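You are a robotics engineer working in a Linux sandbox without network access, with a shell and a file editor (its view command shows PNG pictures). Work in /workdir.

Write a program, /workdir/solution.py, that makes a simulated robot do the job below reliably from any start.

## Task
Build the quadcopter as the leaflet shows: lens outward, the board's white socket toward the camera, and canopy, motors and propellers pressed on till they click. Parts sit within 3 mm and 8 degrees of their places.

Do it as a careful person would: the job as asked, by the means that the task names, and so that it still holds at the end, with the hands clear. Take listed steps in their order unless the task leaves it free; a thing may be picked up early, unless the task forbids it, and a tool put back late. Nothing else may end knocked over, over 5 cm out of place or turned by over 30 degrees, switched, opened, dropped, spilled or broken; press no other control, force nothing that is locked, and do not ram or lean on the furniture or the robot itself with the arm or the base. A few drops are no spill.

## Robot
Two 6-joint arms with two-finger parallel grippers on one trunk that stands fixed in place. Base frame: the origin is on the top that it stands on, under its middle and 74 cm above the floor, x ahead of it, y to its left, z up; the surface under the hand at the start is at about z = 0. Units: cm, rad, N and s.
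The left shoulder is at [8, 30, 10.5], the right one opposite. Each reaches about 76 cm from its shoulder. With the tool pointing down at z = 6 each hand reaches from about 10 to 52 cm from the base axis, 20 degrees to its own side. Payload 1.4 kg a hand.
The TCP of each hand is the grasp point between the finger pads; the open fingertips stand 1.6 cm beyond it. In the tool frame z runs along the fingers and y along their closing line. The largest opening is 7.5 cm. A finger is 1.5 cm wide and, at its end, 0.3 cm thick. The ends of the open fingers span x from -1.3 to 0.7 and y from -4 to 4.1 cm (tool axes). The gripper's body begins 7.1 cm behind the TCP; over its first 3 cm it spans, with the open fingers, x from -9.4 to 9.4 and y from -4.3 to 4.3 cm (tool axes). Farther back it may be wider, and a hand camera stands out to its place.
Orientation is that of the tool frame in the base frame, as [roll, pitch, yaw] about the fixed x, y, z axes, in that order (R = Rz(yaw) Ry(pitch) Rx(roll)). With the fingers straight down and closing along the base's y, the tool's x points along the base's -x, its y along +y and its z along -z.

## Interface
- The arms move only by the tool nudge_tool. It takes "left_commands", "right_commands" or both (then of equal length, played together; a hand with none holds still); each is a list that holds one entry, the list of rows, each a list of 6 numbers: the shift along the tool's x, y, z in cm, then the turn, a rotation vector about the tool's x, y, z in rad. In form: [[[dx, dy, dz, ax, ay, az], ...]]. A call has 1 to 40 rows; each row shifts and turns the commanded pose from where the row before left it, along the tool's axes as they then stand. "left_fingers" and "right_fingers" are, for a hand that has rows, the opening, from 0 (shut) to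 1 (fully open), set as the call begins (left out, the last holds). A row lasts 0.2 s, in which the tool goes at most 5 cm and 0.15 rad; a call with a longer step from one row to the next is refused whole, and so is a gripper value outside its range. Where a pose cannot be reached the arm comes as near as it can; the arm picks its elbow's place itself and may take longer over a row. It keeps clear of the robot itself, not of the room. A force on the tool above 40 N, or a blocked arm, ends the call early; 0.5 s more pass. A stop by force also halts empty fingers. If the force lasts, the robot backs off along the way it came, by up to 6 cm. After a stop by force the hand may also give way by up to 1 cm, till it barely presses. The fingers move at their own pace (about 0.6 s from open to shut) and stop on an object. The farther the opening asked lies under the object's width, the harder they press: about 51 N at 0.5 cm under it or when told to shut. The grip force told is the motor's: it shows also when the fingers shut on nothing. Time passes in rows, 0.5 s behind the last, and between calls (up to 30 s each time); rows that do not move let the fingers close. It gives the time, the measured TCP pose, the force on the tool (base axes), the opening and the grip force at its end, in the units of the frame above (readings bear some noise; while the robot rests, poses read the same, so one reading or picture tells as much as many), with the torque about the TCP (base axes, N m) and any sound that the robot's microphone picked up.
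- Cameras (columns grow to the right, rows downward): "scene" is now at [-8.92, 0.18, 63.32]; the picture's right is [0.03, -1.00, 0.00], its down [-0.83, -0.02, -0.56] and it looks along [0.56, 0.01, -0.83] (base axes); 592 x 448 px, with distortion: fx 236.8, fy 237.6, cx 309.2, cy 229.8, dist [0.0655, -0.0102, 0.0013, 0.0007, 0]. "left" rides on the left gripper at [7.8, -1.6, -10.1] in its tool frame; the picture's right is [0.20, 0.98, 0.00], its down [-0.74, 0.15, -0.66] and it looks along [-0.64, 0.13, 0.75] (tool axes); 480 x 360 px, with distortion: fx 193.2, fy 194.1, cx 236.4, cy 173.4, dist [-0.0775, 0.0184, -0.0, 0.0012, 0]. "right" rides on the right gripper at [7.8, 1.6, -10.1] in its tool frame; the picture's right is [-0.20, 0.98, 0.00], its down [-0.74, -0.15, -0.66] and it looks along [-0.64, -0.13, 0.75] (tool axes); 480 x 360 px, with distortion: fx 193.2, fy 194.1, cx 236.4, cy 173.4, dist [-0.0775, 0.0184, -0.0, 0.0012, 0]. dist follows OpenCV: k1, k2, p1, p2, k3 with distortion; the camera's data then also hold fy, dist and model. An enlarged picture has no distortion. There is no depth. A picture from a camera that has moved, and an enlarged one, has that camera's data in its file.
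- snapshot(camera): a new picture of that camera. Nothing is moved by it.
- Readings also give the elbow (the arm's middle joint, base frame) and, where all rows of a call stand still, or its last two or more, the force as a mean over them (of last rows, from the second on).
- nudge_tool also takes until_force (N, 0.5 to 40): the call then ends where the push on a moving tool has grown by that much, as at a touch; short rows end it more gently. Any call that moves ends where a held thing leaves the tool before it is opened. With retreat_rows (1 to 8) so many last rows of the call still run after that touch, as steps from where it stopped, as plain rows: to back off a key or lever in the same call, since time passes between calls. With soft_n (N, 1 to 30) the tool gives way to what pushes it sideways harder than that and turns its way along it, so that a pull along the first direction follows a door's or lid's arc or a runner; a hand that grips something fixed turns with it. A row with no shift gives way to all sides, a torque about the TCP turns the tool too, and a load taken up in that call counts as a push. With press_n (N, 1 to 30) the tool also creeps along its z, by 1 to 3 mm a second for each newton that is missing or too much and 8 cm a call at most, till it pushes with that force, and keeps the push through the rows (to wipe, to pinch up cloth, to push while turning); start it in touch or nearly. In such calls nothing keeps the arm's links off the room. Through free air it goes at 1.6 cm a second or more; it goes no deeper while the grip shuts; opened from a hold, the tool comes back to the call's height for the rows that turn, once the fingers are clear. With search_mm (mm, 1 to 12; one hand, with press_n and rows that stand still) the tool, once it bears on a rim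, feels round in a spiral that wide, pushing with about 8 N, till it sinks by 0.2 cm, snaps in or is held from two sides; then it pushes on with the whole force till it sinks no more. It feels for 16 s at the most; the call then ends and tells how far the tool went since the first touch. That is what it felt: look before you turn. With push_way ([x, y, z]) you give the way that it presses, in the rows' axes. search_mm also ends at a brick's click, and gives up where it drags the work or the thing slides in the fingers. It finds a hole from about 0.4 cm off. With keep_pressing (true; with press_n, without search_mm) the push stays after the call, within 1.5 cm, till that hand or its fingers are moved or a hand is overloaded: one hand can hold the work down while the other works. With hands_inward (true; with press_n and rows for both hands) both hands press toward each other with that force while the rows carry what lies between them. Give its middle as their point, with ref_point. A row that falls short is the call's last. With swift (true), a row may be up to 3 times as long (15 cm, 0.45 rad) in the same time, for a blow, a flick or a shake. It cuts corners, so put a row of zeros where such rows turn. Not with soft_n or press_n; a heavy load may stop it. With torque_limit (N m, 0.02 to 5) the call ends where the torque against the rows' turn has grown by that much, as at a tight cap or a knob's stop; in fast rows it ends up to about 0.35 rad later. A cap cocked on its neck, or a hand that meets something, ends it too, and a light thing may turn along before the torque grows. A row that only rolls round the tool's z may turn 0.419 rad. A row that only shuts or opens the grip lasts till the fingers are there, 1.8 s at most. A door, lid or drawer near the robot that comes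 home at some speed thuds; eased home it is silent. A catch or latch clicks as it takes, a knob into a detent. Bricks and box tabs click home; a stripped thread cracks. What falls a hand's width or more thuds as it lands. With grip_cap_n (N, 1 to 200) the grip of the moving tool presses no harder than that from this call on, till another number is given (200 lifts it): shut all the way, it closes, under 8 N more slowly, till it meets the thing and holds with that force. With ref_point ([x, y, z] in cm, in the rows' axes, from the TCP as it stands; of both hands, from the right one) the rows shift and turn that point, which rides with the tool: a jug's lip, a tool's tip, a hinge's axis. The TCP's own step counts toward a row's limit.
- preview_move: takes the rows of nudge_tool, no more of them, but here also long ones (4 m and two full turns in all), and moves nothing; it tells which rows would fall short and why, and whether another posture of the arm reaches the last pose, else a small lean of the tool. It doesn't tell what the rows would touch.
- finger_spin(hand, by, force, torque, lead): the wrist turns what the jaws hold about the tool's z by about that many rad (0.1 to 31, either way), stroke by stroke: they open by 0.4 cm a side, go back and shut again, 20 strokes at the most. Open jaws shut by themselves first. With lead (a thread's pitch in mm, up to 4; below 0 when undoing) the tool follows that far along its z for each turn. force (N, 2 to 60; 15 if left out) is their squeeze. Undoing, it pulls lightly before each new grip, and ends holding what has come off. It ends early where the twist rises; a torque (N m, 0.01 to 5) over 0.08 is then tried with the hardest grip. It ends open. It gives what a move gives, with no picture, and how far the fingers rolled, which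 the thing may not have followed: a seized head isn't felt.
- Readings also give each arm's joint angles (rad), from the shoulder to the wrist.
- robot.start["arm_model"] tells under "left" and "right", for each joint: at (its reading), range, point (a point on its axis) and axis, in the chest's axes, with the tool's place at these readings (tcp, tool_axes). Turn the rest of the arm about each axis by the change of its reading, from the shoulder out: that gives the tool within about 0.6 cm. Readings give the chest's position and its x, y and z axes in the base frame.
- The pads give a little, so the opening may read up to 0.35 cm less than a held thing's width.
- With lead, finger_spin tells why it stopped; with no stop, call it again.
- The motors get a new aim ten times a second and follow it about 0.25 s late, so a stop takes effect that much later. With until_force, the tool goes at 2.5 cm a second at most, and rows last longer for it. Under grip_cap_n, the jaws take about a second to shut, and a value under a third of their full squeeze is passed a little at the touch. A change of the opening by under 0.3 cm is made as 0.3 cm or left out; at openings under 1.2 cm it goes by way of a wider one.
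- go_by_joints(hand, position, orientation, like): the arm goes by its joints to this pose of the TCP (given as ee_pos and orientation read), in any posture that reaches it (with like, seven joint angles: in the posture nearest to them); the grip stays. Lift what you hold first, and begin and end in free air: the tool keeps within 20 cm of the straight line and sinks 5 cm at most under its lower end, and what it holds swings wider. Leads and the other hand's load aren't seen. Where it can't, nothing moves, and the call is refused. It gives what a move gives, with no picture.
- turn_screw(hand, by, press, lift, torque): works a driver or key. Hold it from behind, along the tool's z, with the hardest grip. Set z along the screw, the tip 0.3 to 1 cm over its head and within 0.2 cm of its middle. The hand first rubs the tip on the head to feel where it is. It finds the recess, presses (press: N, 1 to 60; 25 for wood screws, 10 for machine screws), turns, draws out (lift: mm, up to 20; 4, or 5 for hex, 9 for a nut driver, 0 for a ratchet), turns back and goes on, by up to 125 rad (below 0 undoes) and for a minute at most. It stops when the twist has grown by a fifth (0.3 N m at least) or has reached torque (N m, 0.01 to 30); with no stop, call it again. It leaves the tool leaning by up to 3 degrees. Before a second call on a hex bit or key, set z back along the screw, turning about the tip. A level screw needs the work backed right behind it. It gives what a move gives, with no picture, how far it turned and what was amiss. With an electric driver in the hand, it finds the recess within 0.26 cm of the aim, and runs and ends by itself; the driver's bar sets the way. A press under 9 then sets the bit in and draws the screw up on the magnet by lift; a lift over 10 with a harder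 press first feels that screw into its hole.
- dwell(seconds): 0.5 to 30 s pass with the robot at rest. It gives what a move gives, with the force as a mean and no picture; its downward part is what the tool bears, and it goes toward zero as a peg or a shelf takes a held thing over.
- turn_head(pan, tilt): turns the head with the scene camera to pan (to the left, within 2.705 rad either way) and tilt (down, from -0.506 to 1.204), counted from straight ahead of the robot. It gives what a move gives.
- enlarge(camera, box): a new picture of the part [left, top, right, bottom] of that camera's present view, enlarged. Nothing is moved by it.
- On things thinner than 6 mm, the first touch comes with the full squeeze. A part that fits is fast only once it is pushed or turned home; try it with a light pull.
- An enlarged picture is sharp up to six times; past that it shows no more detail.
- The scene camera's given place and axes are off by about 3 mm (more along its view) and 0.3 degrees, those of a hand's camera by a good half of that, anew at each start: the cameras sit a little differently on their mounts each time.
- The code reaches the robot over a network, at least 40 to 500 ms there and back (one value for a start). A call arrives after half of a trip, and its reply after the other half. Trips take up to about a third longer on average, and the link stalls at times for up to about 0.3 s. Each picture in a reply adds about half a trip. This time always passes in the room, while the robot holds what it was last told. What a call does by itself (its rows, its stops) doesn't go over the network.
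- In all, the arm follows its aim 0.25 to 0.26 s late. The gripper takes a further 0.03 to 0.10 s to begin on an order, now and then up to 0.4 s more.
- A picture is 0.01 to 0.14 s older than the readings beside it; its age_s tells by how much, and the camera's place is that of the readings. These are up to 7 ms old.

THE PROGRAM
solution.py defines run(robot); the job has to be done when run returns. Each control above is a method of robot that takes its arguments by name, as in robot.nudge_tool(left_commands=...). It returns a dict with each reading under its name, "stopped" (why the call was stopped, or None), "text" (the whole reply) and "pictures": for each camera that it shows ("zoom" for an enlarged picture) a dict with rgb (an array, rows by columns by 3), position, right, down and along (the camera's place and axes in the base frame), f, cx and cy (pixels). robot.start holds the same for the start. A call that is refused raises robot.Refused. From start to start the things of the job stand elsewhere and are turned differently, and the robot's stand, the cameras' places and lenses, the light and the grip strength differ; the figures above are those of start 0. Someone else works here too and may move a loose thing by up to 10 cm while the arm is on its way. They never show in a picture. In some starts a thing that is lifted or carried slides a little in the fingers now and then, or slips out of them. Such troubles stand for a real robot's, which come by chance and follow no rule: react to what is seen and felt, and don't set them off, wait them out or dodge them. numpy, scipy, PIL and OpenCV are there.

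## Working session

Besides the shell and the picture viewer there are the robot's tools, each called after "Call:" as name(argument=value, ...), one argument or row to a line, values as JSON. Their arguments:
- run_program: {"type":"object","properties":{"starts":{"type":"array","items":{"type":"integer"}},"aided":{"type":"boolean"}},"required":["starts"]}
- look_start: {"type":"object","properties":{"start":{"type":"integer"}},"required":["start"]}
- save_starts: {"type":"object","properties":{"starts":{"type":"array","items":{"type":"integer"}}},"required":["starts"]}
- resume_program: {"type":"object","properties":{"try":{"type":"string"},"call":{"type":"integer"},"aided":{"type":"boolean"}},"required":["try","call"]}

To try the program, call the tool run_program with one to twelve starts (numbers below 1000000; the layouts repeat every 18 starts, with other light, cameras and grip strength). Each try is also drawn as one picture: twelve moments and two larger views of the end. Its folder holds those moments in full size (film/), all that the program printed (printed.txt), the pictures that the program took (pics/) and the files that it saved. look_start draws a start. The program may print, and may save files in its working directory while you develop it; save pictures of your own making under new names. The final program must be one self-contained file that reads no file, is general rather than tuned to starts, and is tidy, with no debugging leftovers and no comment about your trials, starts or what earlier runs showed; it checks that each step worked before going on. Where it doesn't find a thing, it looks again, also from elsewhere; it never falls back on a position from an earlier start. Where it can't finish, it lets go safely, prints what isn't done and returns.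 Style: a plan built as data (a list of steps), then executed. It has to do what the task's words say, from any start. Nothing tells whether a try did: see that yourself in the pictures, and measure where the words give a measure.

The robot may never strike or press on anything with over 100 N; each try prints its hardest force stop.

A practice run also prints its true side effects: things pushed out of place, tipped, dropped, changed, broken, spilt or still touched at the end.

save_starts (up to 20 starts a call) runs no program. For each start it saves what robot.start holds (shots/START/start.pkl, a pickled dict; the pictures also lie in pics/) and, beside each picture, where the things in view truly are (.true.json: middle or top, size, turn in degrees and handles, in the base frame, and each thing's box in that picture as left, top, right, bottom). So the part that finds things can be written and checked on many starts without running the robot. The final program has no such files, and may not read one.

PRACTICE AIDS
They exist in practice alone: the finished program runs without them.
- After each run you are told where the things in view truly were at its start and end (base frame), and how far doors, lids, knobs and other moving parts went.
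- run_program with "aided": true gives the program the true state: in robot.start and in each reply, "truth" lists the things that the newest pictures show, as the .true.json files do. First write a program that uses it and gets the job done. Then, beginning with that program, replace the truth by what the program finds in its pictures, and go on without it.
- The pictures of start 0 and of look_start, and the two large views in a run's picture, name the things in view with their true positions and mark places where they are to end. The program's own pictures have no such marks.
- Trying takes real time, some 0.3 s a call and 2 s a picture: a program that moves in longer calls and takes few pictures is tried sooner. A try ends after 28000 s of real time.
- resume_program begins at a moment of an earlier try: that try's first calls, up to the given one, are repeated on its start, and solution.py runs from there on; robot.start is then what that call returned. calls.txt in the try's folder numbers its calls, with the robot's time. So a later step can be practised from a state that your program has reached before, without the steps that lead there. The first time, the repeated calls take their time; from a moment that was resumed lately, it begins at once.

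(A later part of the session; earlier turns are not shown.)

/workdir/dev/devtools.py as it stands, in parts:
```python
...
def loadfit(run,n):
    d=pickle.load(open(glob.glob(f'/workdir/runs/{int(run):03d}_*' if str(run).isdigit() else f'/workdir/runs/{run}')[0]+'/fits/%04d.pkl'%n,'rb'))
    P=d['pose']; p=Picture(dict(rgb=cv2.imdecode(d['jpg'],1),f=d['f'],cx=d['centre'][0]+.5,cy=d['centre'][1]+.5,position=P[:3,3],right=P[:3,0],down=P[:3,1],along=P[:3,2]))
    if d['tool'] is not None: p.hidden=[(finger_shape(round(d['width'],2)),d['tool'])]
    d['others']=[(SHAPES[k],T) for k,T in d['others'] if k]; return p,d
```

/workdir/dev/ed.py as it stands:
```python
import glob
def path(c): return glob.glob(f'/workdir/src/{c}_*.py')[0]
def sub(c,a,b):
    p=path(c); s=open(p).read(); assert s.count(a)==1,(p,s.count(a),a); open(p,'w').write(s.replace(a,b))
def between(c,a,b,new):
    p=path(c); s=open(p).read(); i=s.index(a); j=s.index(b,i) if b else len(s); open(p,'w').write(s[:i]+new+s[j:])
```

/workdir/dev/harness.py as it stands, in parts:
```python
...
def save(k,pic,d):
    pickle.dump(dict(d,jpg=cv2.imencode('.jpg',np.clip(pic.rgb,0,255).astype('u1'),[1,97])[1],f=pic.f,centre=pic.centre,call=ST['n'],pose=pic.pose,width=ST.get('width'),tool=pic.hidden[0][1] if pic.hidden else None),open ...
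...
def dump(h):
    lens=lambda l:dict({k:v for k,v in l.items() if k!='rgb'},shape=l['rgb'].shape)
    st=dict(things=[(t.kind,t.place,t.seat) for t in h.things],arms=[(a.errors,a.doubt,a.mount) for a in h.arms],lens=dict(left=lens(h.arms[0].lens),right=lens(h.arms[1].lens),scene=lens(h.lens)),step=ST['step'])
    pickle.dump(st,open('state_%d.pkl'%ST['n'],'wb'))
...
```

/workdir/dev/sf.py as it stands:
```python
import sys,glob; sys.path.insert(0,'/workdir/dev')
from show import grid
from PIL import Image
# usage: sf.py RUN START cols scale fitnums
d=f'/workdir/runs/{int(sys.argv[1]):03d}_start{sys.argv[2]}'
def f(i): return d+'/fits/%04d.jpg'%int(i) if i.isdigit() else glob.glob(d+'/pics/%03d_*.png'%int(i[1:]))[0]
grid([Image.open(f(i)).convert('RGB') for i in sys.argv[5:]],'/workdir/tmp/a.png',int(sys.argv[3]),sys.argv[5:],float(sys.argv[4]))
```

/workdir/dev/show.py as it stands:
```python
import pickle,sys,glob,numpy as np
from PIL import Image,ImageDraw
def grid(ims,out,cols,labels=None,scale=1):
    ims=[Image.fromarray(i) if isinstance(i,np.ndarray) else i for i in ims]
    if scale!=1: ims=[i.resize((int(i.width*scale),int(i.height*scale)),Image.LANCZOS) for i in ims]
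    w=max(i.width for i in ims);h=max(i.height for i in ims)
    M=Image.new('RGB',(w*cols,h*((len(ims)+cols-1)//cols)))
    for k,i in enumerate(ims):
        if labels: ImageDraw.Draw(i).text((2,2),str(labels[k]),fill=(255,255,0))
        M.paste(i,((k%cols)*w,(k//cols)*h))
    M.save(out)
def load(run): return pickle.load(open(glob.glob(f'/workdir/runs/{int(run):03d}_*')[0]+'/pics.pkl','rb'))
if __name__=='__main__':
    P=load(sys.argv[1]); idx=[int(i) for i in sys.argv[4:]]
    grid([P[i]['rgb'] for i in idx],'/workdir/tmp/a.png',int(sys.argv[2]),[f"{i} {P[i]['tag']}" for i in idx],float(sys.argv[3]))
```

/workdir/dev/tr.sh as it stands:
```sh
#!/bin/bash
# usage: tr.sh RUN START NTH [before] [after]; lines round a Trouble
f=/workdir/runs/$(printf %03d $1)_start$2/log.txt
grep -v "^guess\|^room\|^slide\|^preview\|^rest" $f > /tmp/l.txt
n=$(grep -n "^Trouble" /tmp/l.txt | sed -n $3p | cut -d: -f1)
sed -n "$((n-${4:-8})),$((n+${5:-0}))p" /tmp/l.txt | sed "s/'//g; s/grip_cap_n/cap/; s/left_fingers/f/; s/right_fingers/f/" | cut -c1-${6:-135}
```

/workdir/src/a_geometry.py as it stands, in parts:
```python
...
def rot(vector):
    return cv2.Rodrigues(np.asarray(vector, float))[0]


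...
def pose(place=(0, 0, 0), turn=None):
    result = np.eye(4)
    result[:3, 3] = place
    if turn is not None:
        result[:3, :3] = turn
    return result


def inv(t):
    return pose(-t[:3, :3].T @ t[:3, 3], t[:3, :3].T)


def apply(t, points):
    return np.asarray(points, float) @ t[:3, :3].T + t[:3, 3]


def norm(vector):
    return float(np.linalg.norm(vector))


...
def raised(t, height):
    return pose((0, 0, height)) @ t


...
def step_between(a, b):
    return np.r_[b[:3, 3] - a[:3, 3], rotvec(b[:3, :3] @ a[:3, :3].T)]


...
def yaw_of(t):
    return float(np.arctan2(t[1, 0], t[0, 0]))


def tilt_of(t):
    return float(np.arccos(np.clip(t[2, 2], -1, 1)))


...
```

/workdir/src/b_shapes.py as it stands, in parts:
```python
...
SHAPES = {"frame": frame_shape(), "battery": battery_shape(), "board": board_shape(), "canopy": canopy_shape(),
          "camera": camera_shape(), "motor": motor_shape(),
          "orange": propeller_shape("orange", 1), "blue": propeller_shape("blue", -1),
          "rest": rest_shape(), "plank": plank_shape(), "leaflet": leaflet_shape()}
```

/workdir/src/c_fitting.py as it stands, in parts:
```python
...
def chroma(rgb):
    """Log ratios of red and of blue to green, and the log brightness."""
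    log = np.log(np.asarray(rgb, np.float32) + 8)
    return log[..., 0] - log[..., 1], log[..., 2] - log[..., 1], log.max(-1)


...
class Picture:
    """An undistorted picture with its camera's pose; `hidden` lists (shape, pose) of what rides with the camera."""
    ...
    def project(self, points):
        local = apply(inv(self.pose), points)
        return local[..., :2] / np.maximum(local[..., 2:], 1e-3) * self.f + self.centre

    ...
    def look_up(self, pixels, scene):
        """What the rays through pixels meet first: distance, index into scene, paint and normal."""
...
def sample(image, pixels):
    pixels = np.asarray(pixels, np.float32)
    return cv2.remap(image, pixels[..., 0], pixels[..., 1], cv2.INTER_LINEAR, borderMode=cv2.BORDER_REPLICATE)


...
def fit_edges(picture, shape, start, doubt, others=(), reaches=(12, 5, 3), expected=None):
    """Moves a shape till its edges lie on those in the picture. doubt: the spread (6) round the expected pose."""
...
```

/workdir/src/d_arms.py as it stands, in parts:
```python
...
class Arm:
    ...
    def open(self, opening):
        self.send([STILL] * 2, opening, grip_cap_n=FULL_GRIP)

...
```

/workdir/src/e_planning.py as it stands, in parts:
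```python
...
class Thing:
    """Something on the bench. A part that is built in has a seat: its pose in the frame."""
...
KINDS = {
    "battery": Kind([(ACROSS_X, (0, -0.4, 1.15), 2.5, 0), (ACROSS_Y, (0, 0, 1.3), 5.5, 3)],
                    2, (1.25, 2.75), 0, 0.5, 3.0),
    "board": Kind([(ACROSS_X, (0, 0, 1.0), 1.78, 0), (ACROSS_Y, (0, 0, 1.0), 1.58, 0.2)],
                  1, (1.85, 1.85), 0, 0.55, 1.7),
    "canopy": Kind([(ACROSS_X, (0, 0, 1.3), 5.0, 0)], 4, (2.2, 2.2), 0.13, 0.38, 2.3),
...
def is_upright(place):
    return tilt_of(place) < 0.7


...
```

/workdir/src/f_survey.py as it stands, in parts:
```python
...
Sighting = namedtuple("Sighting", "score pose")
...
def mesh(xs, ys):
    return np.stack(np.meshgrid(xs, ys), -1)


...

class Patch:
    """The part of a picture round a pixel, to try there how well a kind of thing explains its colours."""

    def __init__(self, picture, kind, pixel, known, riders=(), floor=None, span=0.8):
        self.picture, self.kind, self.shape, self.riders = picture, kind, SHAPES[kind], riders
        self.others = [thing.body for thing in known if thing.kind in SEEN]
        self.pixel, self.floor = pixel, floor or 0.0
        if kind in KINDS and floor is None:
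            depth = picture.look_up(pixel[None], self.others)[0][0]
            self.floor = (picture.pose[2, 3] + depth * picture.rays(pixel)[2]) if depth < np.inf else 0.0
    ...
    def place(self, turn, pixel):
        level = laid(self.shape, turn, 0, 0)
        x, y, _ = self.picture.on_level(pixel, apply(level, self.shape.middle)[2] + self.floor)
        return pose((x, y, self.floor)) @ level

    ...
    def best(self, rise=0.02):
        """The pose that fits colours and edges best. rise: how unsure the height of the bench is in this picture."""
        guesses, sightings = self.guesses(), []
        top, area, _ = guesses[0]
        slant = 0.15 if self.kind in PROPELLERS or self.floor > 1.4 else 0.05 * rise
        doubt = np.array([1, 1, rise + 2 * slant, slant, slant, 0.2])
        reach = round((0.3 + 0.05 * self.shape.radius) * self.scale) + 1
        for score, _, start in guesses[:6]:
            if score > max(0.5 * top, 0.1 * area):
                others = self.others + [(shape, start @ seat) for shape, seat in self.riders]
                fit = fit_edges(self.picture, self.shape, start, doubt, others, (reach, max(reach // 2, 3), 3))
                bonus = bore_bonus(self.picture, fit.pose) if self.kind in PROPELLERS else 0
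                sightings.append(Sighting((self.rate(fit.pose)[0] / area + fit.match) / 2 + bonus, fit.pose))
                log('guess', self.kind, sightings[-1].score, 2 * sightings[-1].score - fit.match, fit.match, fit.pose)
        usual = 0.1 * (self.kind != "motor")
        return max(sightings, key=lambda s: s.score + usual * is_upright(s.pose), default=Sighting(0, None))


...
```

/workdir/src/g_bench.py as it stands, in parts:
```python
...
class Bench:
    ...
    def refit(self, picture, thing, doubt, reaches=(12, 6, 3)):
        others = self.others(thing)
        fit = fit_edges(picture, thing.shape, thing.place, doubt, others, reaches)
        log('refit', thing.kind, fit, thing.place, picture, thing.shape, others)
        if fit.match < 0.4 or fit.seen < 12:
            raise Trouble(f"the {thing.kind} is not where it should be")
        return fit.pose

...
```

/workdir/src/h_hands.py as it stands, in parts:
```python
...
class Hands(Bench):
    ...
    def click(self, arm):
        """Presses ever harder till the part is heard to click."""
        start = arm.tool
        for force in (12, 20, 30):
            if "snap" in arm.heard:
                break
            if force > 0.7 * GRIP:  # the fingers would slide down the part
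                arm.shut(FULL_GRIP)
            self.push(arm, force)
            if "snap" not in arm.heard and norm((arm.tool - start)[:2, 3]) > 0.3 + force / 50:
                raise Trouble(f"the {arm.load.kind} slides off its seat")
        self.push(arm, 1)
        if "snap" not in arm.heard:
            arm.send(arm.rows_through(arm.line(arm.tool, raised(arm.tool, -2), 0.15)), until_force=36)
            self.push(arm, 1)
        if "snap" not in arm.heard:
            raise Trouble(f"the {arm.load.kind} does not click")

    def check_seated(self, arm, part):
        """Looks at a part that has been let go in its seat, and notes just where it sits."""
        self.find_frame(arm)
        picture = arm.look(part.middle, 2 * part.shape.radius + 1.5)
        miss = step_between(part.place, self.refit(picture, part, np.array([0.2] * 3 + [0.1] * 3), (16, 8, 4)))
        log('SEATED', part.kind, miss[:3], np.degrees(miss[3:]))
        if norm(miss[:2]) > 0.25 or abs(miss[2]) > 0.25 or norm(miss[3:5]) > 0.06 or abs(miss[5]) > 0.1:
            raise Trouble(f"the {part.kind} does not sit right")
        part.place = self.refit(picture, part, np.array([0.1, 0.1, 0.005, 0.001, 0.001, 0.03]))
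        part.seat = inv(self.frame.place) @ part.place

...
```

View /workdir/tmp/a.png

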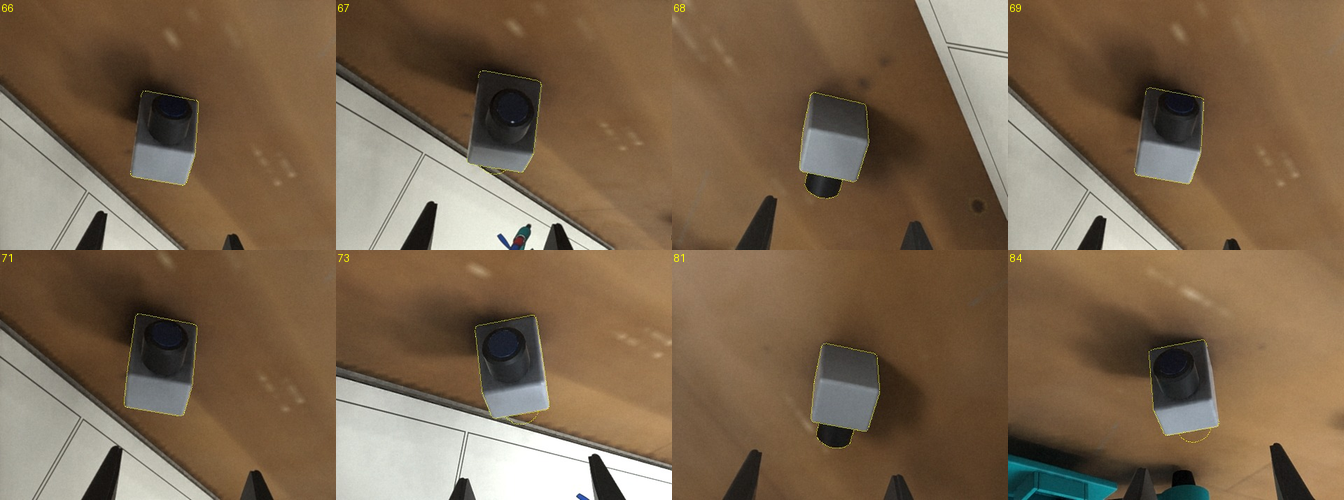

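```bash
cd /workdir; cat > dev/camtest.py <<'X'
import sys,re,os; sys.path.insert(0,'/workdir/dev')
import devtools as D
from devtools import *
cv2.setNumThreads(1)
G=[]
def log(*a):
    if a[0]=='guess': G.append(a[2:])
D.log=log
cases=[]
for d in sorted(glob.glob('/workdir/runs/037_*')+glob.glob('/workdir/runs/039_*')+glob.glob('/workdir/runs/041_*')):
    for l in open(d+'/log.txt'):
        m=re.match(r'  #(\d+) recognise camera m([\d.]+)',l)
        if m and float(m.group(2))>0.4: cases.append((d.split('/')[-1],int(m.group(1))))
out=[]
for run,n in cases:
    p,d=loadfit(run,n); G.clear(); mid=apply(d['fit'],SHAPES['camera'].middle)
    floor=apply(d['before'],SHAPES['camera'].corners)[:,2].min()
    s=Patch(p,'camera',p.project(mid),[],(),floor,0.8).best(0.3)
    out.append((run,n,list(G)))
pickle.dump(out,open('/workdir/tmp/cam.pkl','wb')); print(len(out))
X
python3 dev/camtest.py
cat > dev/camtest2.py <<'X'
import sys; sys.path.insert(0,'/workdir/dev')
from devtools import *
def blotch(picture, place):
    shape=SHAPES['camera']
    corners = picture.project(apply(place, shape.outer))
    pixels = mesh(*np.linspace(corners.min(0), corners.max(0), 32).T).reshape(-1, 2)
    _, body, paints, normals = picture.look_up(pixels, [(shape, place), *picture.hidden])
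    light = sample(picture.chroma[2], pixels[None])[0]
    local=np.abs(normals @ place[:3, :3])
    faces=[light[(body==0)&(paints=='grey')&(local[:,k]>0.95)] for k in range(3)]
    res=np.concatenate([np.abs(f-np.median(f)) for f in faces if len(f)])
    lens=light[(body==0)&(paints=='black')]
    return res.mean(), np.minimum(res,0.4).mean(), (np.mean(lens>np.percentile(np.concatenate(faces),25)) if len(lens) else 0), len(lens)/max((body==0).sum(),1)
if __name__=='__main__':
  for run,n,G in pickle.load(open('/workdir/tmp/cam.pkl','rb')):
    p,d=loadfit(run,n); G=sorted(G,key=lambda g:-g[0]-0.1*is_upright(g[3]))[:4]
    B=[blotch(p,g[3]) for g in G]
    print(run[-3:],n,' | '.join('%.2f y%4.0f t%3.0f b%.3f'%(g[0],np.degrees(yaw_of(g[3])),np.degrees(tilt_of(g[3])),b[1]) for g,b in zip(G,B)))
X
python3 dev/camtest2.py
```

```text
61
t73 64 0.93 y  49 t  1 b0.064 | 0.79 y-130 t180 b0.064 | 0.49 y -53 t 90 b0.109 | 0.45 y-149 t 91 b0.117
t79 68 0.95 y  39 t  1 b0.050 | 0.86 y-141 t178 b0.053 | 0.48 y 117 t  1 b0.077 | 0.54 y  20 t 91 b0.114
t85 61 0.87 y -44 t180 b0.161 | 0.75 y 136 t  0 b0.163 | 0.74 y -43 t  0 b0.106 | 0.59 y 158 t180 b0.195
t85 62 0.80 y 137 t  0 b0.154 | 0.88 y -43 t179 b0.158 | 0.76 y -43 t  1 b0.119 | 0.71 y -42 t  2 b0.142
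t85 63 0.98 y -43 t  0 b0.067 | 0.81 y 138 t179 b0.067 | 0.51 y 149 t 91 b0.149 | 0.47 y-128 t 90 b0.132
t85 64 0.72 y -43 t  0 b0.112 | 0.79 y -43 t180 b0.163 | 0.68 y 137 t  0 b0.162 | 0.63 y 137 t180 b0.139
t86 61 0.95 y  64 t  0 b0.025 | 0.81 y-116 t179 b0.027 | 0.62 y-166 t 91 b0.097 | 0.50 y 132 t 90 b0.094
t87 61 0.87 y-150 t  1 b0.061 | 0.62 y  30 t  0 b0.125 | 0.70 y-150 t180 b0.126 | 0.69 y  27 t176 b0.114
t87 66 0.77 y  -5 t  1 b0.092 | 0.63 y  -4 t180 b0.134 | 0.62 y 172 t176 b0.128 | 0.51 y -43 t 89 b0.151
t87 67 0.94 y  -5 t  1 b0.062 | 0.83 y 175 t179 b0.062 | 0.54 y -17 t 91 b0.116 | 0.54 y 133 t 91 b0.126
t88 59 0.84 y -27 t  0 b0.057 | 0.70 y 152 t  1 b0.116 | 0.78 y -28 t179 b0.114 | 0.63 y 153 t178 b0.101
t89 64 0.93 y  45 t  0 b0.054 | 0.79 y-135 t180 b0.053 | 0.54 y   5 t 91 b0.130 | 0.51 y -80 t 91 b0.105
t89 70 0.83 y 165 t  1 b0.059 | 0.74 y -15 t180 b0.061 | 0.50 y  73 t179 b0.125 | 0.48 y  -2 t 92 b0.110
t89 71 0.78 y 165 t  0 b0.055 | 0.67 y -16 t  1 b0.110 | 0.75 y 165 t179 b0.117 | 0.67 y -16 t180 b0.127
100 66 0.84 y-121 t  0 b0.060 | 0.70 y  59 t  0 b0.118 | 0.78 y-121 t180 b0.120 | 0.73 y  59 t180 b0.121
101 63 0.72 y-131 t  1 b0.062 | 0.63 y  50 t178 b0.067 | 0.62 y 130 t 90 b0.131 | 0.41 y-150 t180 b0.155
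t90 60 0.85 y 173 t  2 b0.131 | 0.73 y  -6 t176 b0.136 | 0.59 y  -1 t 92 b0.192 | 0.50 y-139 t 90 b0.122
t91 86 0.95 y  49 t  0 b0.059 | 0.81 y-131 t180 b0.058 | 0.50 y -25 t 89 b0.117 | 0.45 y-133 t 91 b0.124
t92 68 0.95 y   5 t  1 b0.076 | 0.80 y-175 t180 b0.075 | 0.66 y-159 t 92 b0.115 | 0.50 y -18 t 91 b0.145
t93 70 0.84 y-112 t  1 b0.058 | 0.61 y  68 t  1 b0.097 | 0.69 y-112 t179 b0.095 | 0.68 y  65 t176 b0.110
t93 75 0.82 y   9 t  1 b0.119 | 0.68 y-172 t179 b0.161 | 0.66 y  10 t178 b0.160 | 0.54 y-123 t 91 b0.163
t93 76 0.98 y   9 t  0 b0.049 | 0.81 y-170 t180 b0.049 | 0.67 y-150 t 91 b0.094 | 0.55 y  23 t 89 b0.134
t94 66 0.90 y-114 t  1 b0.049 | 0.77 y  66 t179 b0.050 | 0.46 y-136 t180 b0.160 | 0.45 y  -6 t 90 b0.088
t95 79 0.96 y  23 t  0 b0.072 | 0.82 y-157 t180 b0.069 | 0.67 y-121 t 91 b0.106 | 0.56 y  28 t 90 b0.148
t96 61 0.77 y -56 t  1 b0.088 | 0.65 y 124 t  1 b0.134 | 0.74 y -56 t180 b0.136 | 0.65 y 124 t179 b0.126
t97 62 0.93 y  39 t  2 b0.048 | 0.86 y-141 t179 b0.048 | 0.46 y 117 t  1 b0.076 | 0.44 y -50 t  0 b0.114
t98 72 0.95 y 120 t  0 b0.028 | 0.80 y -58 t179 b0.029 | 0.62 y -41 t 91 b0.119 | 0.51 y  57 t 91 b0.132
t99 63 0.93 y  50 t  1 b0.074 | 0.83 y-130 t179 b0.072 | 0.45 y 128 t  1 b0.100 | 0.53 y  21 t 91 b0.131
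105 62 0.86 y-150 t  1 b0.060 | 0.61 y  31 t  0 b0.116 | 0.69 y  28 t175 b0.111 | 0.69 y-149 t180 b0.118
105 67 0.78 y  -2 t  1 b0.105 | 0.66 y  -1 t178 b0.149 | 0.64 y 179 t178 b0.142 | 0.53 y-124 t 91 b0.176
105 68 0.96 y  -2 t  1 b0.064 | 0.84 y 178 t179 b0.064 | 0.58 y  -2 t180 b0.055 | 0.56 y  -7 t 90 b0.117
108 94 0.89 y 173 t  1 b0.137 | 0.78 y  -6 t177 b0.138 | 0.63 y  -2 t 92 b0.193 | 0.56 y-178 t 87 b0.124
114 64 0.74 y -56 t  1 b0.069 | 0.61 y 124 t  0 b0.128 | 0.70 y -56 t179 b0.129 | 0.58 y 123 t179 b0.154
115 71 0.93 y  39 t  2 b0.051 | 0.87 y-140 t179 b0.050 | 0.49 y 117 t  1 b0.072 | 0.56 y -54 t179 b0.100
116 67 0.96 y 120 t  1 b0.028 | 0.85 y -58 t177 b0.034 | 0.68 y -70 t 92 b0.112 | 0.48 y -42 t 91 b0.103
117 65 0.95 y  50 t  1 b0.078 | 0.86 y-130 t180 b0.076 | 0.47 y 127 t  1 b0.098 | 0.50 y-136 t 91 b0.088
118 67 0.76 y-121 t  0 b0.066 | 0.77 y-121 t180 b0.140 | 0.67 y  59 t  0 b0.131 | 0.55 y  59 t179 b0.138
118 97 0.59 y  -2 t  1 b0.176 | 0.51 y 137 t 98 b0.181 | 0.48 y 179 t179 b0.173 | 0.46 y-141 t 99 b0.174
119 71 0.66 y-130 t  1 b0.063 | 0.56 y 143 t 90 b0.134 | 0.53 y  50 t179 b0.065 | 0.37 y-151 t180 b0.174
120 58 0.93 y  98 t  1 b0.039 | 0.80 y -82 t179 b0.038 | 0.63 y  -4 t 90 b0.123 | 0.55 y  96 t 90 b0.117
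120 62 0.59 y-112 t 91 b0.090 | 0.37 y  43 t  1 b0.147 | 0.45 y-100 t 90 b0.197 | 0.44 y -77 t179 b0.128
120 68 0.94 y-174 t  1 b0.150 | 0.88 y   6 t176 b0.154 | 0.67 y   6 t  0 b0.153 | 0.68 y  11 t 94 b0.212
120 69 0.74 y-175 t  1 b0.066 | 0.65 y   5 t178 b0.069 | 0.59 y -58 t 91 b0.101 | 0.51 y  79 t 90 b0.169
121 66 0.90 y -43 t180 b0.169 | 0.78 y 137 t  0 b0.170 | 0.77 y -43 t  0 b0.097 | 0.66 y 137 t180 b0.120
121 67 0.76 y 138 t  0 b0.149 | 0.80 y -43 t179 b0.148 | 0.66 y -43 t  1 b0.104 | 0.49 y-144 t  1 b0.161
121 68 0.95 y -43 t  0 b0.085 | 0.82 y 137 t179 b0.084 | 0.60 y 137 t  1 b0.089 | 0.59 y -43 t180 b0.080
121 69 0.87 y -43 t180 b0.164 | 0.77 y -43 t  0 b0.106 | 0.76 y 137 t  0 b0.164 | 0.61 y 131 t178 b0.158
121 70 0.68 y 137 t  2 b0.165 | 0.71 y -44 t179 b0.163 | 0.58 y -43 t  1 b0.132 | 0.54 y 140 t179 b0.137
121 71 0.95 y -44 t180 b0.148 | 0.84 y 136 t  0 b0.147 | 0.79 y -43 t  0 b0.101 | 0.70 y 137 t180 b0.124
121 72 0.73 y 138 t  0 b0.146 | 0.79 y -42 t180 b0.148 | 0.67 y -43 t  1 b0.102 | 0.63 y 139 t180 b0.137
121 73 0.75 y 135 t  1 b0.149 | 0.83 y -45 t180 b0.148 | 0.66 y -44 t  0 b0.099 | 0.66 y -44 t  0 b0.098
121 80 0.84 y 135 t  0 b0.140 | 0.91 y -43 t179 b0.134 | 0.80 y -42 t  1 b0.075 | 0.76 y 145 t178 b0.140
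121 81 0.95 y -42 t  0 b0.048 | 0.83 y 138 t179 b0.048 | 0.57 y -42 t180 b0.040 | 0.48 y -79 t 89 b0.075
121 82 0.90 y -43 t179 b0.150 | 0.78 y 137 t  1 b0.151 | 0.76 y -44 t  0 b0.074 | 0.73 y -43 t  1 b0.066
121 83 0.96 y -43 t  0 b0.047 | 0.82 y 139 t178 b0.046 | 0.67 y 145 t 93 b0.090 | 0.48 y-148 t 90 b0.099
121 84 0.92 y -43 t179 b0.139 | 0.81 y 134 t  1 b0.141 | 0.79 y -43 t  1 b0.065 | 0.74 y -45 t  1 b0.076
121 86 0.77 y -43 t  1 b0.067 | 0.78 y -42 t179 b0.132 | 0.63 y 138 t  1 b0.129 | 0.65 y 133 t179 b0.116
122 62 0.90 y  65 t  1 b0.040 | 0.74 y-117 t175 b0.045 | 0.56 y-158 t 91 b0.129 | 0.52 y -71 t 91 b0.118
123 57 0.87 y-150 t  1 b0.057 | 0.61 y  31 t  0 b0.119 | 0.71 y  28 t175 b0.109 | 0.70 y-149 t180 b0.119
123 62 0.80 y  -3 t  1 b0.101 | 0.68 y  -2 t178 b0.154 | 0.65 y 177 t178 b0.141 | 0.55 y-176 t 91 b0.166
123 63 0.97 y  -3 t  1 b0.061 | 0.84 y 178 t179 b0.061 | 0.56 y  -6 t 90 b0.117 | 0.46 y  74 t  1 b0.094
```

```bash
cd /workdir; cat > tmp/e.py <<'X'
import sys; sys.path.insert(0,'/workdir/dev')
from ed import *
sub('f','''class Patch:
''','''def blotchiness(picture, place, others):
    """How uneven the grey faces of the flight camera look in a pose: its dark lens hardly shows against them."""
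    corners = picture.project(apply(place, SHAPES["camera"].outer))
    pixels = mesh(*np.linspace(corners.min(0), corners.max(0), 32).T).reshape(-1, 2)
    _, body, paints, normals = picture.look_up(pixels, [(SHAPES["camera"], place), *others, *picture.hidden])
    light, grey = sample(picture.chroma[2], pixels[None])[0], (body == 0) & (paints == "grey")
    faces = [light[grey & (facing > 0.95)] for facing in np.abs(normals @ place[:3, :3]).T]
    gaps = [np.abs(face - np.median(face)) for face in faces if len(face)]
    return float(np.minimum(np.concatenate(gaps), 0.4).mean()) if gaps else 0.4


class Patch:
''')
sub('f','''        usual = 0.1 * (self.kind != "motor")
        return max(sightings, key=lambda s: s.score + usual * is_upright(s.pose), default=Sighting(0, None))
''','''        return max(sightings, key=self.rank, default=Sighting(0, None))

    def rank(self, sighting):
        usual = self.kind != "motor" and is_upright(sighting.pose)
        blotches = blotchiness(self.picture, sighting.pose, self.others) if self.kind == "camera" else 0
        return sighting.score + 0.1 * usual - 5 * blotches
''')
X
python3 tmp/e.py
cat > dev/camtest3.py <<'X'
import sys,re,os; sys.path.insert(0,'/workdir/dev')
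import devtools as D
from devtools import *
cv2.setNumThreads(1)
G=[]
def log(*a):
    if a[0]=='guess': G.append(a[2:])
D.log=log
def margin(P,G):
    R=sorted([(P.rank(Sighting(g[0],g[3])),g) for g in G],key=lambda x:-x[0]); b=R[0][1]
    o=[r for r,g in R if norm(step_between(b[3],g[3])[3:])>0.5]
    return '%.2f y%.0f t%.0f +%.2f'%(b[0],np.degrees(yaw_of(b[3])),np.degrees(tilt_of(b[3])),R[0][0]-(o[0] if o else -9))
print('hand views')
res=[]
for run,n,g in pickle.load(open('/workdir/tmp/cam.pkl','rb')):
    p,d=loadfit(run,n); P=Patch(p,'camera',p.project(apply(d['fit'],SHAPES['camera'].middle)),[],(),0.0); res.append(run[-3:]+' '+margin(P,g))
print('; '.join(r for r in res if float(r.split('+')[-1])<0.17 or r[:3] in('121','t85')))
print('scene views'); res=[]
for d in sorted(glob.glob('/workdir/runs/037_*')+glob.glob('/workdir/runs/039_*')+glob.glob('/workdir/runs/041_*')):
    s=pickle.load(open(d+'/fits/0001.pkl','rb')); Pz=s['pose']
    p=Picture(dict(rgb=cv2.imdecode(s['jpg'],1),f=s['f'],cx=s['centre'][0]+.5,cy=s['centre'][1]+.5,position=Pz[:3,3],right=Pz[:3,0],down=Pz[:3,1],along=Pz[:3,2]))
    cam=[T for k,T,_ in s['things'] if k=='camera']
    if not cam: continue
    known=[Thing(k,T) for k,T,_ in s['things'] if k not in('camera','fence')]; G.clear()
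    P=Patch(p,'camera',p.project(apply(cam[0],SHAPES['camera'].middle)),known); P.best()
    st=int(d.split('start')[-1]); res.append('L%d:%d was y%.0f now %s'%(st%18,st,np.degrees(yaw_of(cam[0])),margin(P,G)))
print('; '.join(sorted(res)))
X
python3 dev/camtest3.py
```

```text
hand views
t85 0.74 y-43 t0 +0.25; t85 0.76 y-43 t1 +0.14; t85 0.98 y-43 t0 +0.27; t85 0.72 y-43 t0 +0.28; 115 0.93 y39 t2 +0.15; 121 0.77 y-43 t0 +0.33; 121 0.66 y-43 t1 +0.13; 121 0.95 y-43 t0 +0.22; 121 0.77 y-43 t0 +0.29; 121 0.58 y-43 t1 +0.08; 121 0.79 y-43 t0 +0.18; 121 0.67 y-43 t1 +0.17; 121 0.66 y-44 t0 +0.17; 121 0.80 y-42 t1 +0.28; 121 0.95 y-42 t0 +0.22; 121 0.73 y-43 t1 +0.35; 121 0.96 y-43 t0 +0.23; 121 0.79 y-43 t1 +0.31; 121 0.77 y-43 t1 +0.41
scene views
L0:108 was y174 now 0.80 y173 t0 +0.20; L0:90 was y173 now 0.78 y173 t0 +0.21; L10:100 was y-120 now 0.83 y-120 t0 +0.37; L10:118 was y-121 now 0.86 y-120 t0 +0.31; L11:101 was y-131 now 0.80 y-130 t0 +0.38; L11:119 was y-130 now 0.84 y-129 t0 +0.34; L12:120 was y98 now 0.82 y98 t0 +0.18; L12:84 was y98 now 0.88 y98 t0 +0.23; L13:121 was y-44 now 0.83 y-44 t0 +0.23; L13:85 was y-44 now 0.79 y-44 t0 +0.24; L14:122 was y65 now 0.85 y64 t0 +0.38; L14:86 was y64 now 0.80 y64 t0 +0.43; L15:105 was y-149 now 0.83 y-148 t0 +0.37; L15:123 was y-150 now 0.86 y-150 t0 +0.44; L15:87 was y-150 now 0.87 y-150 t0 +0.46; L16:88 was y-30 now 0.81 y-30 t0 +0.21; L17:89 was y44 now 0.88 y44 t0 +0.21; L1:73 was y50 now 0.89 y49 t0 +0.23; L1:91 was y50 now 0.87 y50 t0 +0.30; L2:92 was y5 now 0.85 y6 t0 +0.31; L3:93 was y-111 now 0.85 y-111 t0 +0.31; L4:94 was y-113 now 0.85 y-113 t0 +0.36; L5:95 was y23 now 0.87 y23 t0 +0.19; L6:114 was y-54 now 0.78 y-53 t0 +0.30; L6:96 was y-54 now 0.76 y-53 t0 +0.29; L7:115 was y40 now 0.81 y40 t0 +0.28; L7:79 was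 y40 now 0.78 y40 t0 +0.25; L7:97 was y40 now 0.80 y40 t0 +0.25; L8:116 was y120 now 0.86 y120 t0 +0.19; L8:98 was y121 now 0.86 y121 t0 +0.19; L9:117 was y50 now 0.91 y50 t0 +0.26; L9:99 was y50 now 0.93 y50 t0 +0.25
```

```bash
cd /workdir; python3 dev/sf.py 041 108 2 0.75 23 25; cp tmp/a.png tmp/b.png; python3 dev/sf.py 041 118 2 0.75 93 95; python3 - <<'X'
from PIL import Image
a,b=Image.open('/workdir/tmp/b.png'),Image.open('/workdir/tmp/a.png'); c=Image.new('RGB',(a.width+b.width,a.height)); c.paste(a,(0,0)); c.paste(b,(a.width,0)); c.save('/workdir/tmp/a.png')
X
grep -h "^SEATED battery" runs/03[79]_*/log.txt runs/041_*/log.txt | awk '{print $5,$6}' | tr -d '[' | tr '\n' ';'; echo; grep -h "^SEATED camera" runs/03[79]_*/log.txt runs/041_*/log.txt | awk '{print $6,$7}' | tr -d '[' | tr '\n' ';'; echo; sed -n '/^Trouble the motor does not click/,/^===== /p' runs/041_start120/log.txt | grep "MOVE\|ENTER\|press_n\|SEATED\|survey\|^landed\|36" | cut -c1-150 | head -24
```

```text
0.02] -0.08;-0.02] 1.09;-0.03] -0.93;0.03] 0.14;0.03] 0.00;-0.09] -0.52;0.04] 0.33;-0.03] -0.11;-0.04] -0.70;-0.05] -0.28;-0.03] 2.50;0.01] -0.04;-0.05] -0.33;0.00] -0.98;-0.11] -0.13;-0.01] -0.67;0.01] 0.08;-0.03] 1.18;0.05] -0.43;0.00] -0.06;-0.03] -1.07;0.02] 4.47;-0.04] -0.01;-0.04] 0.20;-0.05] 0.81;0.01] -0.19;0.02] -0.04;-0.05] -0.47;-0.11] -0.74;-0.12] -0.67;0.03] -0.24;0.02] -0.10;-0.05] -0.91;
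1.00 0.12;-0.10 -0.60;0.32 0.71;-2.49 -0.28;-0.12 0.97;2.28 0.93;-0.40 1.58;-2.90 0.49;0.22 0.99;0.56 0.14;0.46 0.21;-0.14 0.20;-0.06 0.41;0.17 0.40;-0.20 0.80;-0.27 1.01;0.50 -0.62;0.73 0.10;-0.13 -0.77;-0.53 0.79;0.89 0.05;-0.13 1.59;0.55 -0.90;0.91 -0.00;0.97 -1.11;-4.34 -0.79;0.94 0.47;0.18 0.55;0.02 0.52;-0.04 1.36;-0.86 -0.63;-0.57 0.69;
352 t482 L8 {'press_n': 2} -> [24.21 8.39 3.20] F0 -1 -0 w1.64 g53  
landed [-0.03 0.01 0.11 -0.00 -0.00 0.01]
354 t484 L3  -> [24.18 8.36 6.90] F-0 0 -0 w2.44 g0  
guess orange 0.80 0.72 0.88 [33.97 -36.00 0.09] yaw13 tilt1
guess orange 0.56 0.43 0.69 [34.29 -36.24 0.96] yaw14 tilt174
  #126 survey res(33.8,10.2,0.6) fra(24.4,-3.0,2.0) pla(32.6,-24.7,0.7) mot(31.0,22.5,0.9L) mot(32.5,29.3,0.9L) mot(24.0,8.2,1.5) ora(43.4,-7.3,0.6) o
MOVE right False 0.00 0.02 1.71 1.80
371 t503 R2 {'grip_cap_n': 200, 'right_fingers': 0.45} -> [25.48 -29.99 33.07] F0 -0 -1 w3.36 g0  
373 t509 R23  -> [22.61 8.57 7.19] F0 2 0 w3.36 g0  
375 t511 R2  -> [23.09 9.06 4.47] F0 0 0 w3.36 g0  
377 t513 R1  -> [23.12 8.95 3.30] F-0 -1 0 w3.36 g0  
386 t527 R7  -> [29.36 4.55 7.10] F2 1 0 w1.66 g31  
  #136 load motor m0.71 n202 [0.01 0.00 -0.03] [0.15 0.19 0.01]
391 t534 R1  -> [29.28 4.65 5.36] F-0 -0 0 w1.66 g31  
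393 t536 R1  -> [29.24 4.68 5.00] F1 1 5 w1.66 g32  
ENTER motor 0.14
395 t539 R8 {'press_n': 12} -> [29.18 4.70 4.86] F2 0 11 w1.66 g31  
396 t542 R8 {'press_n': 20} -> [29.11 4.70 4.66] F4 -1 20 w1.66 g32  
398 t546 R8 {'press_n': 30} -> [28.99 4.58 4.15] F4 -1 29 w1.64 g53  {'heard': 'snap'}
399 t548 R8 {'press_n': 1} -> [29.15 4.76 4.75] F-1 -2 2 w1.64 g53  
SEATED motor [-0.03 0.04 0.04] [-0.21 0.12 -0.26]
```

View /workdir/tmp/a.png

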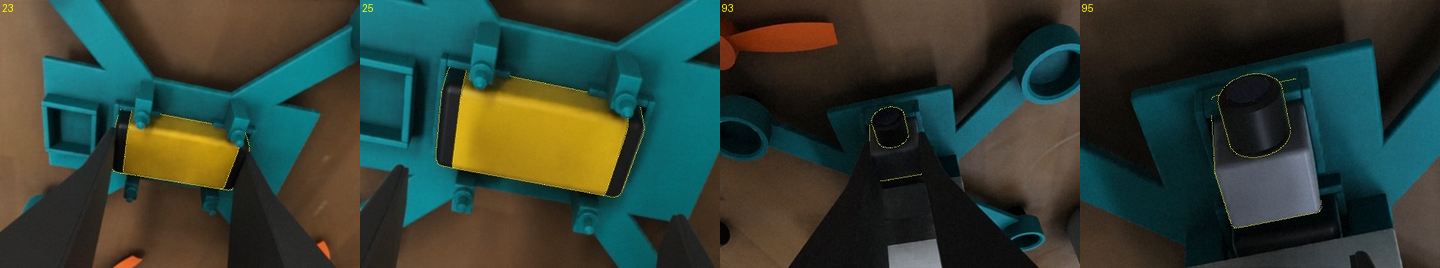

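```bash
cd /workdir; python3 - <<'X'
import glob,re
for f in sorted(glob.glob('runs/03[79]_*/log.txt')+glob.glob('runs/041_*/log.txt')):
    kind=None; out={}
    for l in open(f):
        if l.startswith('ENTER'): kind=l.split()[1][:3].replace('ora','p').replace('blu','p')
        if "'snap'" in l or 'HEARD' in l:
            m=re.search(r"press_n': (\d+)",l); out.setdefault(kind,[]).append(m.group(1) if m else 'U' if 'until' in l else '0')
    print(f.split('/')[1][9:],' '.join(k+':'+','.join(v) for k,v in out.items()),end=' | ')
X
echo; grep -h "until_force': 36" runs/03*/log.txt runs/04*/log.txt | cut -c1-170 | tail
```

```text
73 can:30 mot:20,20,30,30 p:U,20,30,20 | 79 can:20 mot:30,U,12,20 p:20,20,30,12 | 84 can:30 | 85 can:20 mot:30,30,20,30 p:30,30,30,30 | 86 can:20 mot:20,20,30,20 p:20,30,12,20 | 87 can:20 mot:20,30,20,20 p:30,20,20,20 | 88 can:20 mot:20,20,20,30 p:12,30,20,30 | 89 can:20 mot:20,20,12,12 p:12,20,30,12 | 100 can:20 mot:20,12,30,20 p:30,12,12,12 | 101 can:20 mot:30,20,20,12 p:20,20,30,30 | 90 can:20 mot:20,20,30,20 p:12,12,20,20 | 91 can:20 mot:20,20,20,20 p:20,20,30,30 | 92 can:20 mot:30,30,20,30 p:20,12,20,30 | 93 can:30 mot:20,30,12,30 p:30,12,20,12 | 94 can:20 mot:12,30,30,30 p:20,20,12,20 | 95 can:20 mot:0,30,20,20 p:20,30,20,20 | 96 can:30 mot:20,20,20,30 p:20,20,30,30 | 97 can:20 mot:30,12,20,30 p:20,30,20,0 | 98 can:30 mot:30,0,20,20 p:20,30,0,20,30 | 99 can:30 mot:20,20,20,30 p:20,12,20,12 | 105 can:30 mot:30,30,30,20 p:20,30,30,30 | 108 can:30 mot:12,20,20,20 p:20,12,20,12 | 114 can:30 mot:20,30,30,30 p:20,20,20,30 | 115 can:20 mot:12,30,20,20 p:12,30,30,12 | 116 can:0 mot:30,30,20,30 p:20,12,20,12 | 117 can:20 mot:12,30,20,30 p:12,30,12,12 | 118 can:20 mot:30,12,20,20 p:30,20,20,20 | 119 can:0 mot:20,20,30,30 p:30,12,20,30 | 120 can:20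 mot:20,30,20,30 p:20,20,30,12 | 121 can:0 mot:12,30,12,20 p:20,30,30,30 | 122 can:30 mot:12,20,20,12 p:20,30,20,20 | 123 can:30 mot:20,20,30,20 p:20,30,30,20 | 
459 t511 L14 {'until_force': 36} -> [15.29 12.39 5.35] F0 0 5 w1.38 g35 stopped in row 14 (left hand): the force on the tool passed its limit at 41 N (the readings are fr
331 t415 R14 {'until_force': 36} -> [9.96 -8.57 4.69] F3 -0 16 w1.67 g31 stopped in row 13 (right hand): the force on the tool changed by as much as was asked; the comman
554 t787 R14 {'until_force': 36} -> [27.51 -15.12 5.57] F0 0 5 w1.38 g30 stopped in row 14 (right hand): the force on the tool passed its limit at 42 N (the readings are 
341 t466 L14 {'until_force': 36} -> [29.72 4.29 3.87] F1 4 28 w1.64 g53  
```

```bash
cd /workdir; cat > dev/seattest.py <<'X'
import sys,re,os; sys.path.insert(0,'/workdir/dev')
from devtools import *
cv2.setNumThreads(1)
cases=[]
for d in sorted(glob.glob('/workdir/runs/037_*')+glob.glob('/workdir/runs/039_*')+glob.glob('/workdir/runs/041_*')):
    L=open(d+'/log.txt').read().splitlines()
    for a,b in zip(L,L[1:]):
        if re.match('SEATED (battery|board|camera)',b): cases.append((d.split('/')[-1],int(re.match(r'  #(\d+)',a).group(1))))
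rng=np.random.default_rng(0)
def bad(p,d,exp,doubt):
    f=fit_edges(p,SHAPES[d['kind']],exp,doubt,d['others'],(16,8,4)); m=step_between(exp,f.pose)
    return f.match<0.4 or norm(m[:2])>0.25 or abs(m[2])>0.25 or norm(m[3:5])>0.06 or abs(m[5])>0.1, max(norm(m[:2])/.25,abs(m[2])/.25,norm(m[3:5])/.06)
for doubt in ([.2]*3+[.1]*3,[.12]*3+[.03,.03,.1],[.1]*3+[.02,.02,.1],[.06]*3+[.015,.015,.1]):
    doubt=np.array(doubt); res={}
    for run,n in cases:
        p,d=loadfit(run,n); k=KINDS[d['kind']]; e=d['before']; r=res.setdefault(d['kind'],[[],[],[]])
        r[0].append(bad(p,d,e,doubt)[1])
        r[1].append(bad(p,d,raised(e,-k.mouth),doubt)[0])
        ax=rng.integers(2); s=rng.choice([-1,1]); h=np.zeros(3); h[ax]=s*k.foot[ax]; w=np.zeros(3); w[1-ax]=(1 if ax==0 else -1)*s*k.mouth/2/k.foot[ax]
        r[2].append(bad(p,d,e@inv(pose(h,rot(w))@pose(-h)),doubt)[0])
    print(doubt,{k:'worst %s rim %.2f edge %.2f'%(np.sort(r[0])[-3:].round(2),np.mean(r[1]),np.mean(r[2])) for k,r in res.items()})
X
python3 dev/seattest.py
```

```text
[0.2 0.2 0.2 0.1 0.1 0.1] {'battery': 'worst [0.56 0.65 1.46] rim 1.00 edge 0.97', 'board': 'worst [0.34 0.35 0.36] rim 1.00 edge 1.00', 'camera': 'worst [0.67 0.78 1.25] rim 1.00 edge 0.97'}
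[0.12 0.12 0.12 0.03 0.03 0.1 ] {'battery': 'worst [0.37 0.44 0.7 ] rim 1.00 edge 0.91', 'board': 'worst [0.33 0.35 0.35] rim 1.00 edge 1.00', 'camera': 'worst [0.53 0.54 0.6 ] rim 1.00 edge 0.97'}
[0.1  0.1  0.1  0.02 0.02 0.1 ] {'battery': 'worst [0.34 0.37 0.42] rim 0.94 edge 0.91', 'board': 'worst [0.33 0.33 0.35] rim 1.00 edge 1.00', 'camera': 'worst [0.46 0.47 0.47] rim 1.00 edge 0.97'}
[0.06  0.06  0.06  0.015 0.015 0.1  ] {'battery': 'worst [0.28 0.29 0.39] rim 0.85 edge 0.82', 'board': 'worst [0.31 0.32 0.34] rim 1.00 edge 0.97', 'camera': 'worst [0.34 0.34 0.36] rim 1.00 edge 0.88'}
```

```bash
cd /workdir; cat > tmp/e.py <<'X'
import sys; sys.path.insert(0,'/workdir/dev')
from ed import *
sub('h','''        miss = step_between(part.place, self.refit(picture, part, np.array([0.2] * 3 + [0.1] * 3), (16, 8, 4)))
''','''        seen = self.refit(picture, part, np.array([0.12, 0.12, 0.12, 0.03, 0.03, 0.1]), (16, 8, 4))
        miss = step_between(part.place, seen)
''')
sub('h','raised(arm.tool, -2), 0.15)), until_force=36)','raised(arm.tool, -3.2), 0.1)), until_force=35)')
X
python3 tmp/e.py; echo 114; dev/tr.sh 41 114 1 7 0 110; echo 108; dev/tr.sh 41 108 2 7 0 110; echo 121;  dev/tr.sh 41 121 2 5 0 110
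python3 - <<'X'
import glob,collections
st=collections.defaultdict(list)
for f in sorted(glob.glob('/workdir/runs/03[79]_*/log.txt')+glob.glob('/workdir/runs/041_*/log.txt')):
    n=0;k=None
    for l in open(f):
        if l.startswith('ENTER'): n+=1;k=l.split()[1]
        elif l.startswith(('MOVE','=====')) and n: st[k].append((n,f.split('/')[3][9:])); n=0
for k,v in st.items(): print(k,sorted(collections.Counter(n for n,_ in v).items()),[x for x in v if x[0]>5])
X
```

```text
114
===== battery into its tray step 4 call 42 wall 94
MOVE left False 6.00 5.99 2.36 2.50
45 t50 L2 {cap: 200, f: 0.55} -> [25.85 29.94 32.79] F-0 -0 -1 w4.09 g0  
47 t54 L15  -> [33.11 20.67 6.46] F0 -1 -0 w4.09 g0  
  #12 recognise battery m0.89 n0 [-0.13 0.23 -0.36] [0.42 0.29 0.19]
49 t56 L3  -> [33.54 20.64 3.03] F1 -0 0 w4.09 g0  
  #13 touch battery m0.00 n400 [-0.06 -0.04 0.01] [0.04 -0.02 -0.04]
Trouble the battery is no longer where it was 
108
  #197 recognise motor m0.73 n0 [-0.05 -0.13 0.11] [1.02 1.04 104.19]
MOVE left False 1.26 0.38 1.00 1.80
491 t528 L2 {cap: 200, f: 0.45} -> [22.02 32.80 7.36] F0 0 -0 w3.37 g0  
493 t534 L29  -> [21.53 34.03 7.35] F1 1 0 w3.37 g0  
  #198 recognise motor m0.56 n0 [-1.66 -0.26 -0.16] [0.51 -0.93 -44.97]
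495 t536 L3  -> [19.87 33.61 3.92] F1 0 0 w3.37 g0  
  #199 touch motor m0.00 n501 [-0.02 -0.07 -0.02] [0.05 -0.03 -0.00]
Trouble the motor is no longer where it was 
121
MOVE left True 24.00 24.00 10.07 1.80
482 t719 L2 {cap: 200, f: 0.45} -> [26.49 9.31 8.44] F0 -1 -0 w3.43 g0  
484 t723 L14  -> [47.44 0.83 5.57] F-1 1 -1 w3.43 g0  
  #167 recognise motor m0.00 n0 [0.00 0.00 0.00] [0.00 0.00 0.00]
  #168 recognise motor m0.23 n0 [9.72 -3.68 0.14] [0.02 -0.05 45.84]
Trouble the motor is not where it was 
battery [(1, 6), (2, 8), (3, 6), (4, 4), (5, 5), (7, 3), (8, 1)] [(7, '84'), (7, '93'), (7, '108'), (8, '119')]
board [(1, 30), (2, 1), (3, 1)] []
canopy [(1, 31), (11, 1)] [(11, '91')]
camera [(1, 12), (2, 8), (3, 5), (4, 1), (5, 2), (6, 3), (10, 1)] [(6, '89'), (6, '91'), (10, '115'), (6, '118')]
motor [(1, 114), (2, 9), (3, 1), (4, 1)] []
orange [(1, 62), (2, 3)] []
blue [(1, 56), (2, 6), (3, 1), (7, 1)] [(7, '98')]
```

```bash
cd /workdir; python3 - <<'X'
import sys; sys.path.insert(0,'/workdir/dev')
from show import grid
from PIL import Image
L=[(114,13),(108,198),(108,199),(121,168)]
grid([Image.open('/workdir/runs/041_start%d/fits/%04d.jpg'%x).convert('RGB') for x in L],'/workdir/tmp/a.png',4,['%d #%d'%x for x in L],0.7)
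X
sed -n '/===== canopy/,/===== camera/p' runs/039_start91/log.txt | grep "^ENTER\|^blocked\|^miss.* F \|SEATED\|^grip\|MOVE" | cut -c1-100 | head -42
```

```text
MOVE right False 18.00 17.89 3.23 5.00
grip [0.04 -0.01 -0.06 -0.00 0.00 -0.00]
miss [0.21 0.03 2.39] [-0.02 -0.39 -0.14] F [0.30 0.30 0.30]
miss [-0.10 0.16 0.81] [-0.08 -0.10 -0.18] F [0.10 0.00 0.70]
miss [0.01 0.07 0.83] [0.27 -0.01 0.36] F [0.30 0.10 0.50]
miss [0.08 -0.13 0.41] [0.27 -0.01 -0.06] F [-1.30 -0.40 9.50]
ENTER canopy 0.42
blocked at [0.08 -0.09] next [0.00 0.00]
miss [-0.02 -0.05 0.41] [0.13 0.04 -0.15] F [-0.80 1.90 6.60]
ENTER canopy 0.42
blocked at [-0.01 -0.01] next [0.02 0.02]
miss [-0.03 -0.02 0.41] [-0.09 0.09 0.11] F [-0.50 0.90 6.50]
ENTER canopy 0.42
blocked at [-0.03 0.03] next [0.03 0.00]
miss [0.02 -0.01 0.43] [-0.39 -0.07 -0.05] F [0.20 -1.30 4.60]
ENTER canopy 0.45
blocked at [0.03 0.07] next [0.03 -0.03]
miss [0.04 -0.12 0.42] [-0.06 -0.09 -0.12] F [-0.70 -1.70 7.80]
ENTER canopy 0.42
blocked at [0.04 -0.07] next [0.04 0.00]
miss [0.05 -0.05 0.40] [0.27 -0.01 0.13] F [-0.60 1.00 9.50]
ENTER canopy 0.41
blocked at [0.06 -0.02] next [-0.04 -0.04]
miss [-0.07 -0.13 0.41] [0.16 0.03 0.06] F [-0.40 0.90 6.90]
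ENTER canopy 0.42
blocked at [-0.07 -0.09] next [-0.06 0.00]
miss [-0.07 -0.06 0.42] [-0.10 -0.01 0.07] F [-0.60 1.70 8.10]
ENTER canopy 0.42
blocked at [-0.06 -0.01] next [0.06 0.03]
miss [0.12 -0.00 0.41] [-0.11 -0.15 -0.27] F [0.60 1.20 7.40]
ENTER canopy 0.42
blocked at [0.13 0.04] next [-0.04 0.08]
miss [-0.14 0.05 0.43] [-0.08 0.05 0.20] F [1.50 0.60 6.10]
ENTER canopy 0.44
blocked at [-0.13 0.11] next [-0.03 0.08]
miss [0.07 0.04 0.12] [-0.01 0.38 -0.15] F [-0.50 0.50 7.50]
ENTER canopy 0.14
SEATED canopy [0.05 -0.07 0.03] [0.11 -0.25 -0.16]
```

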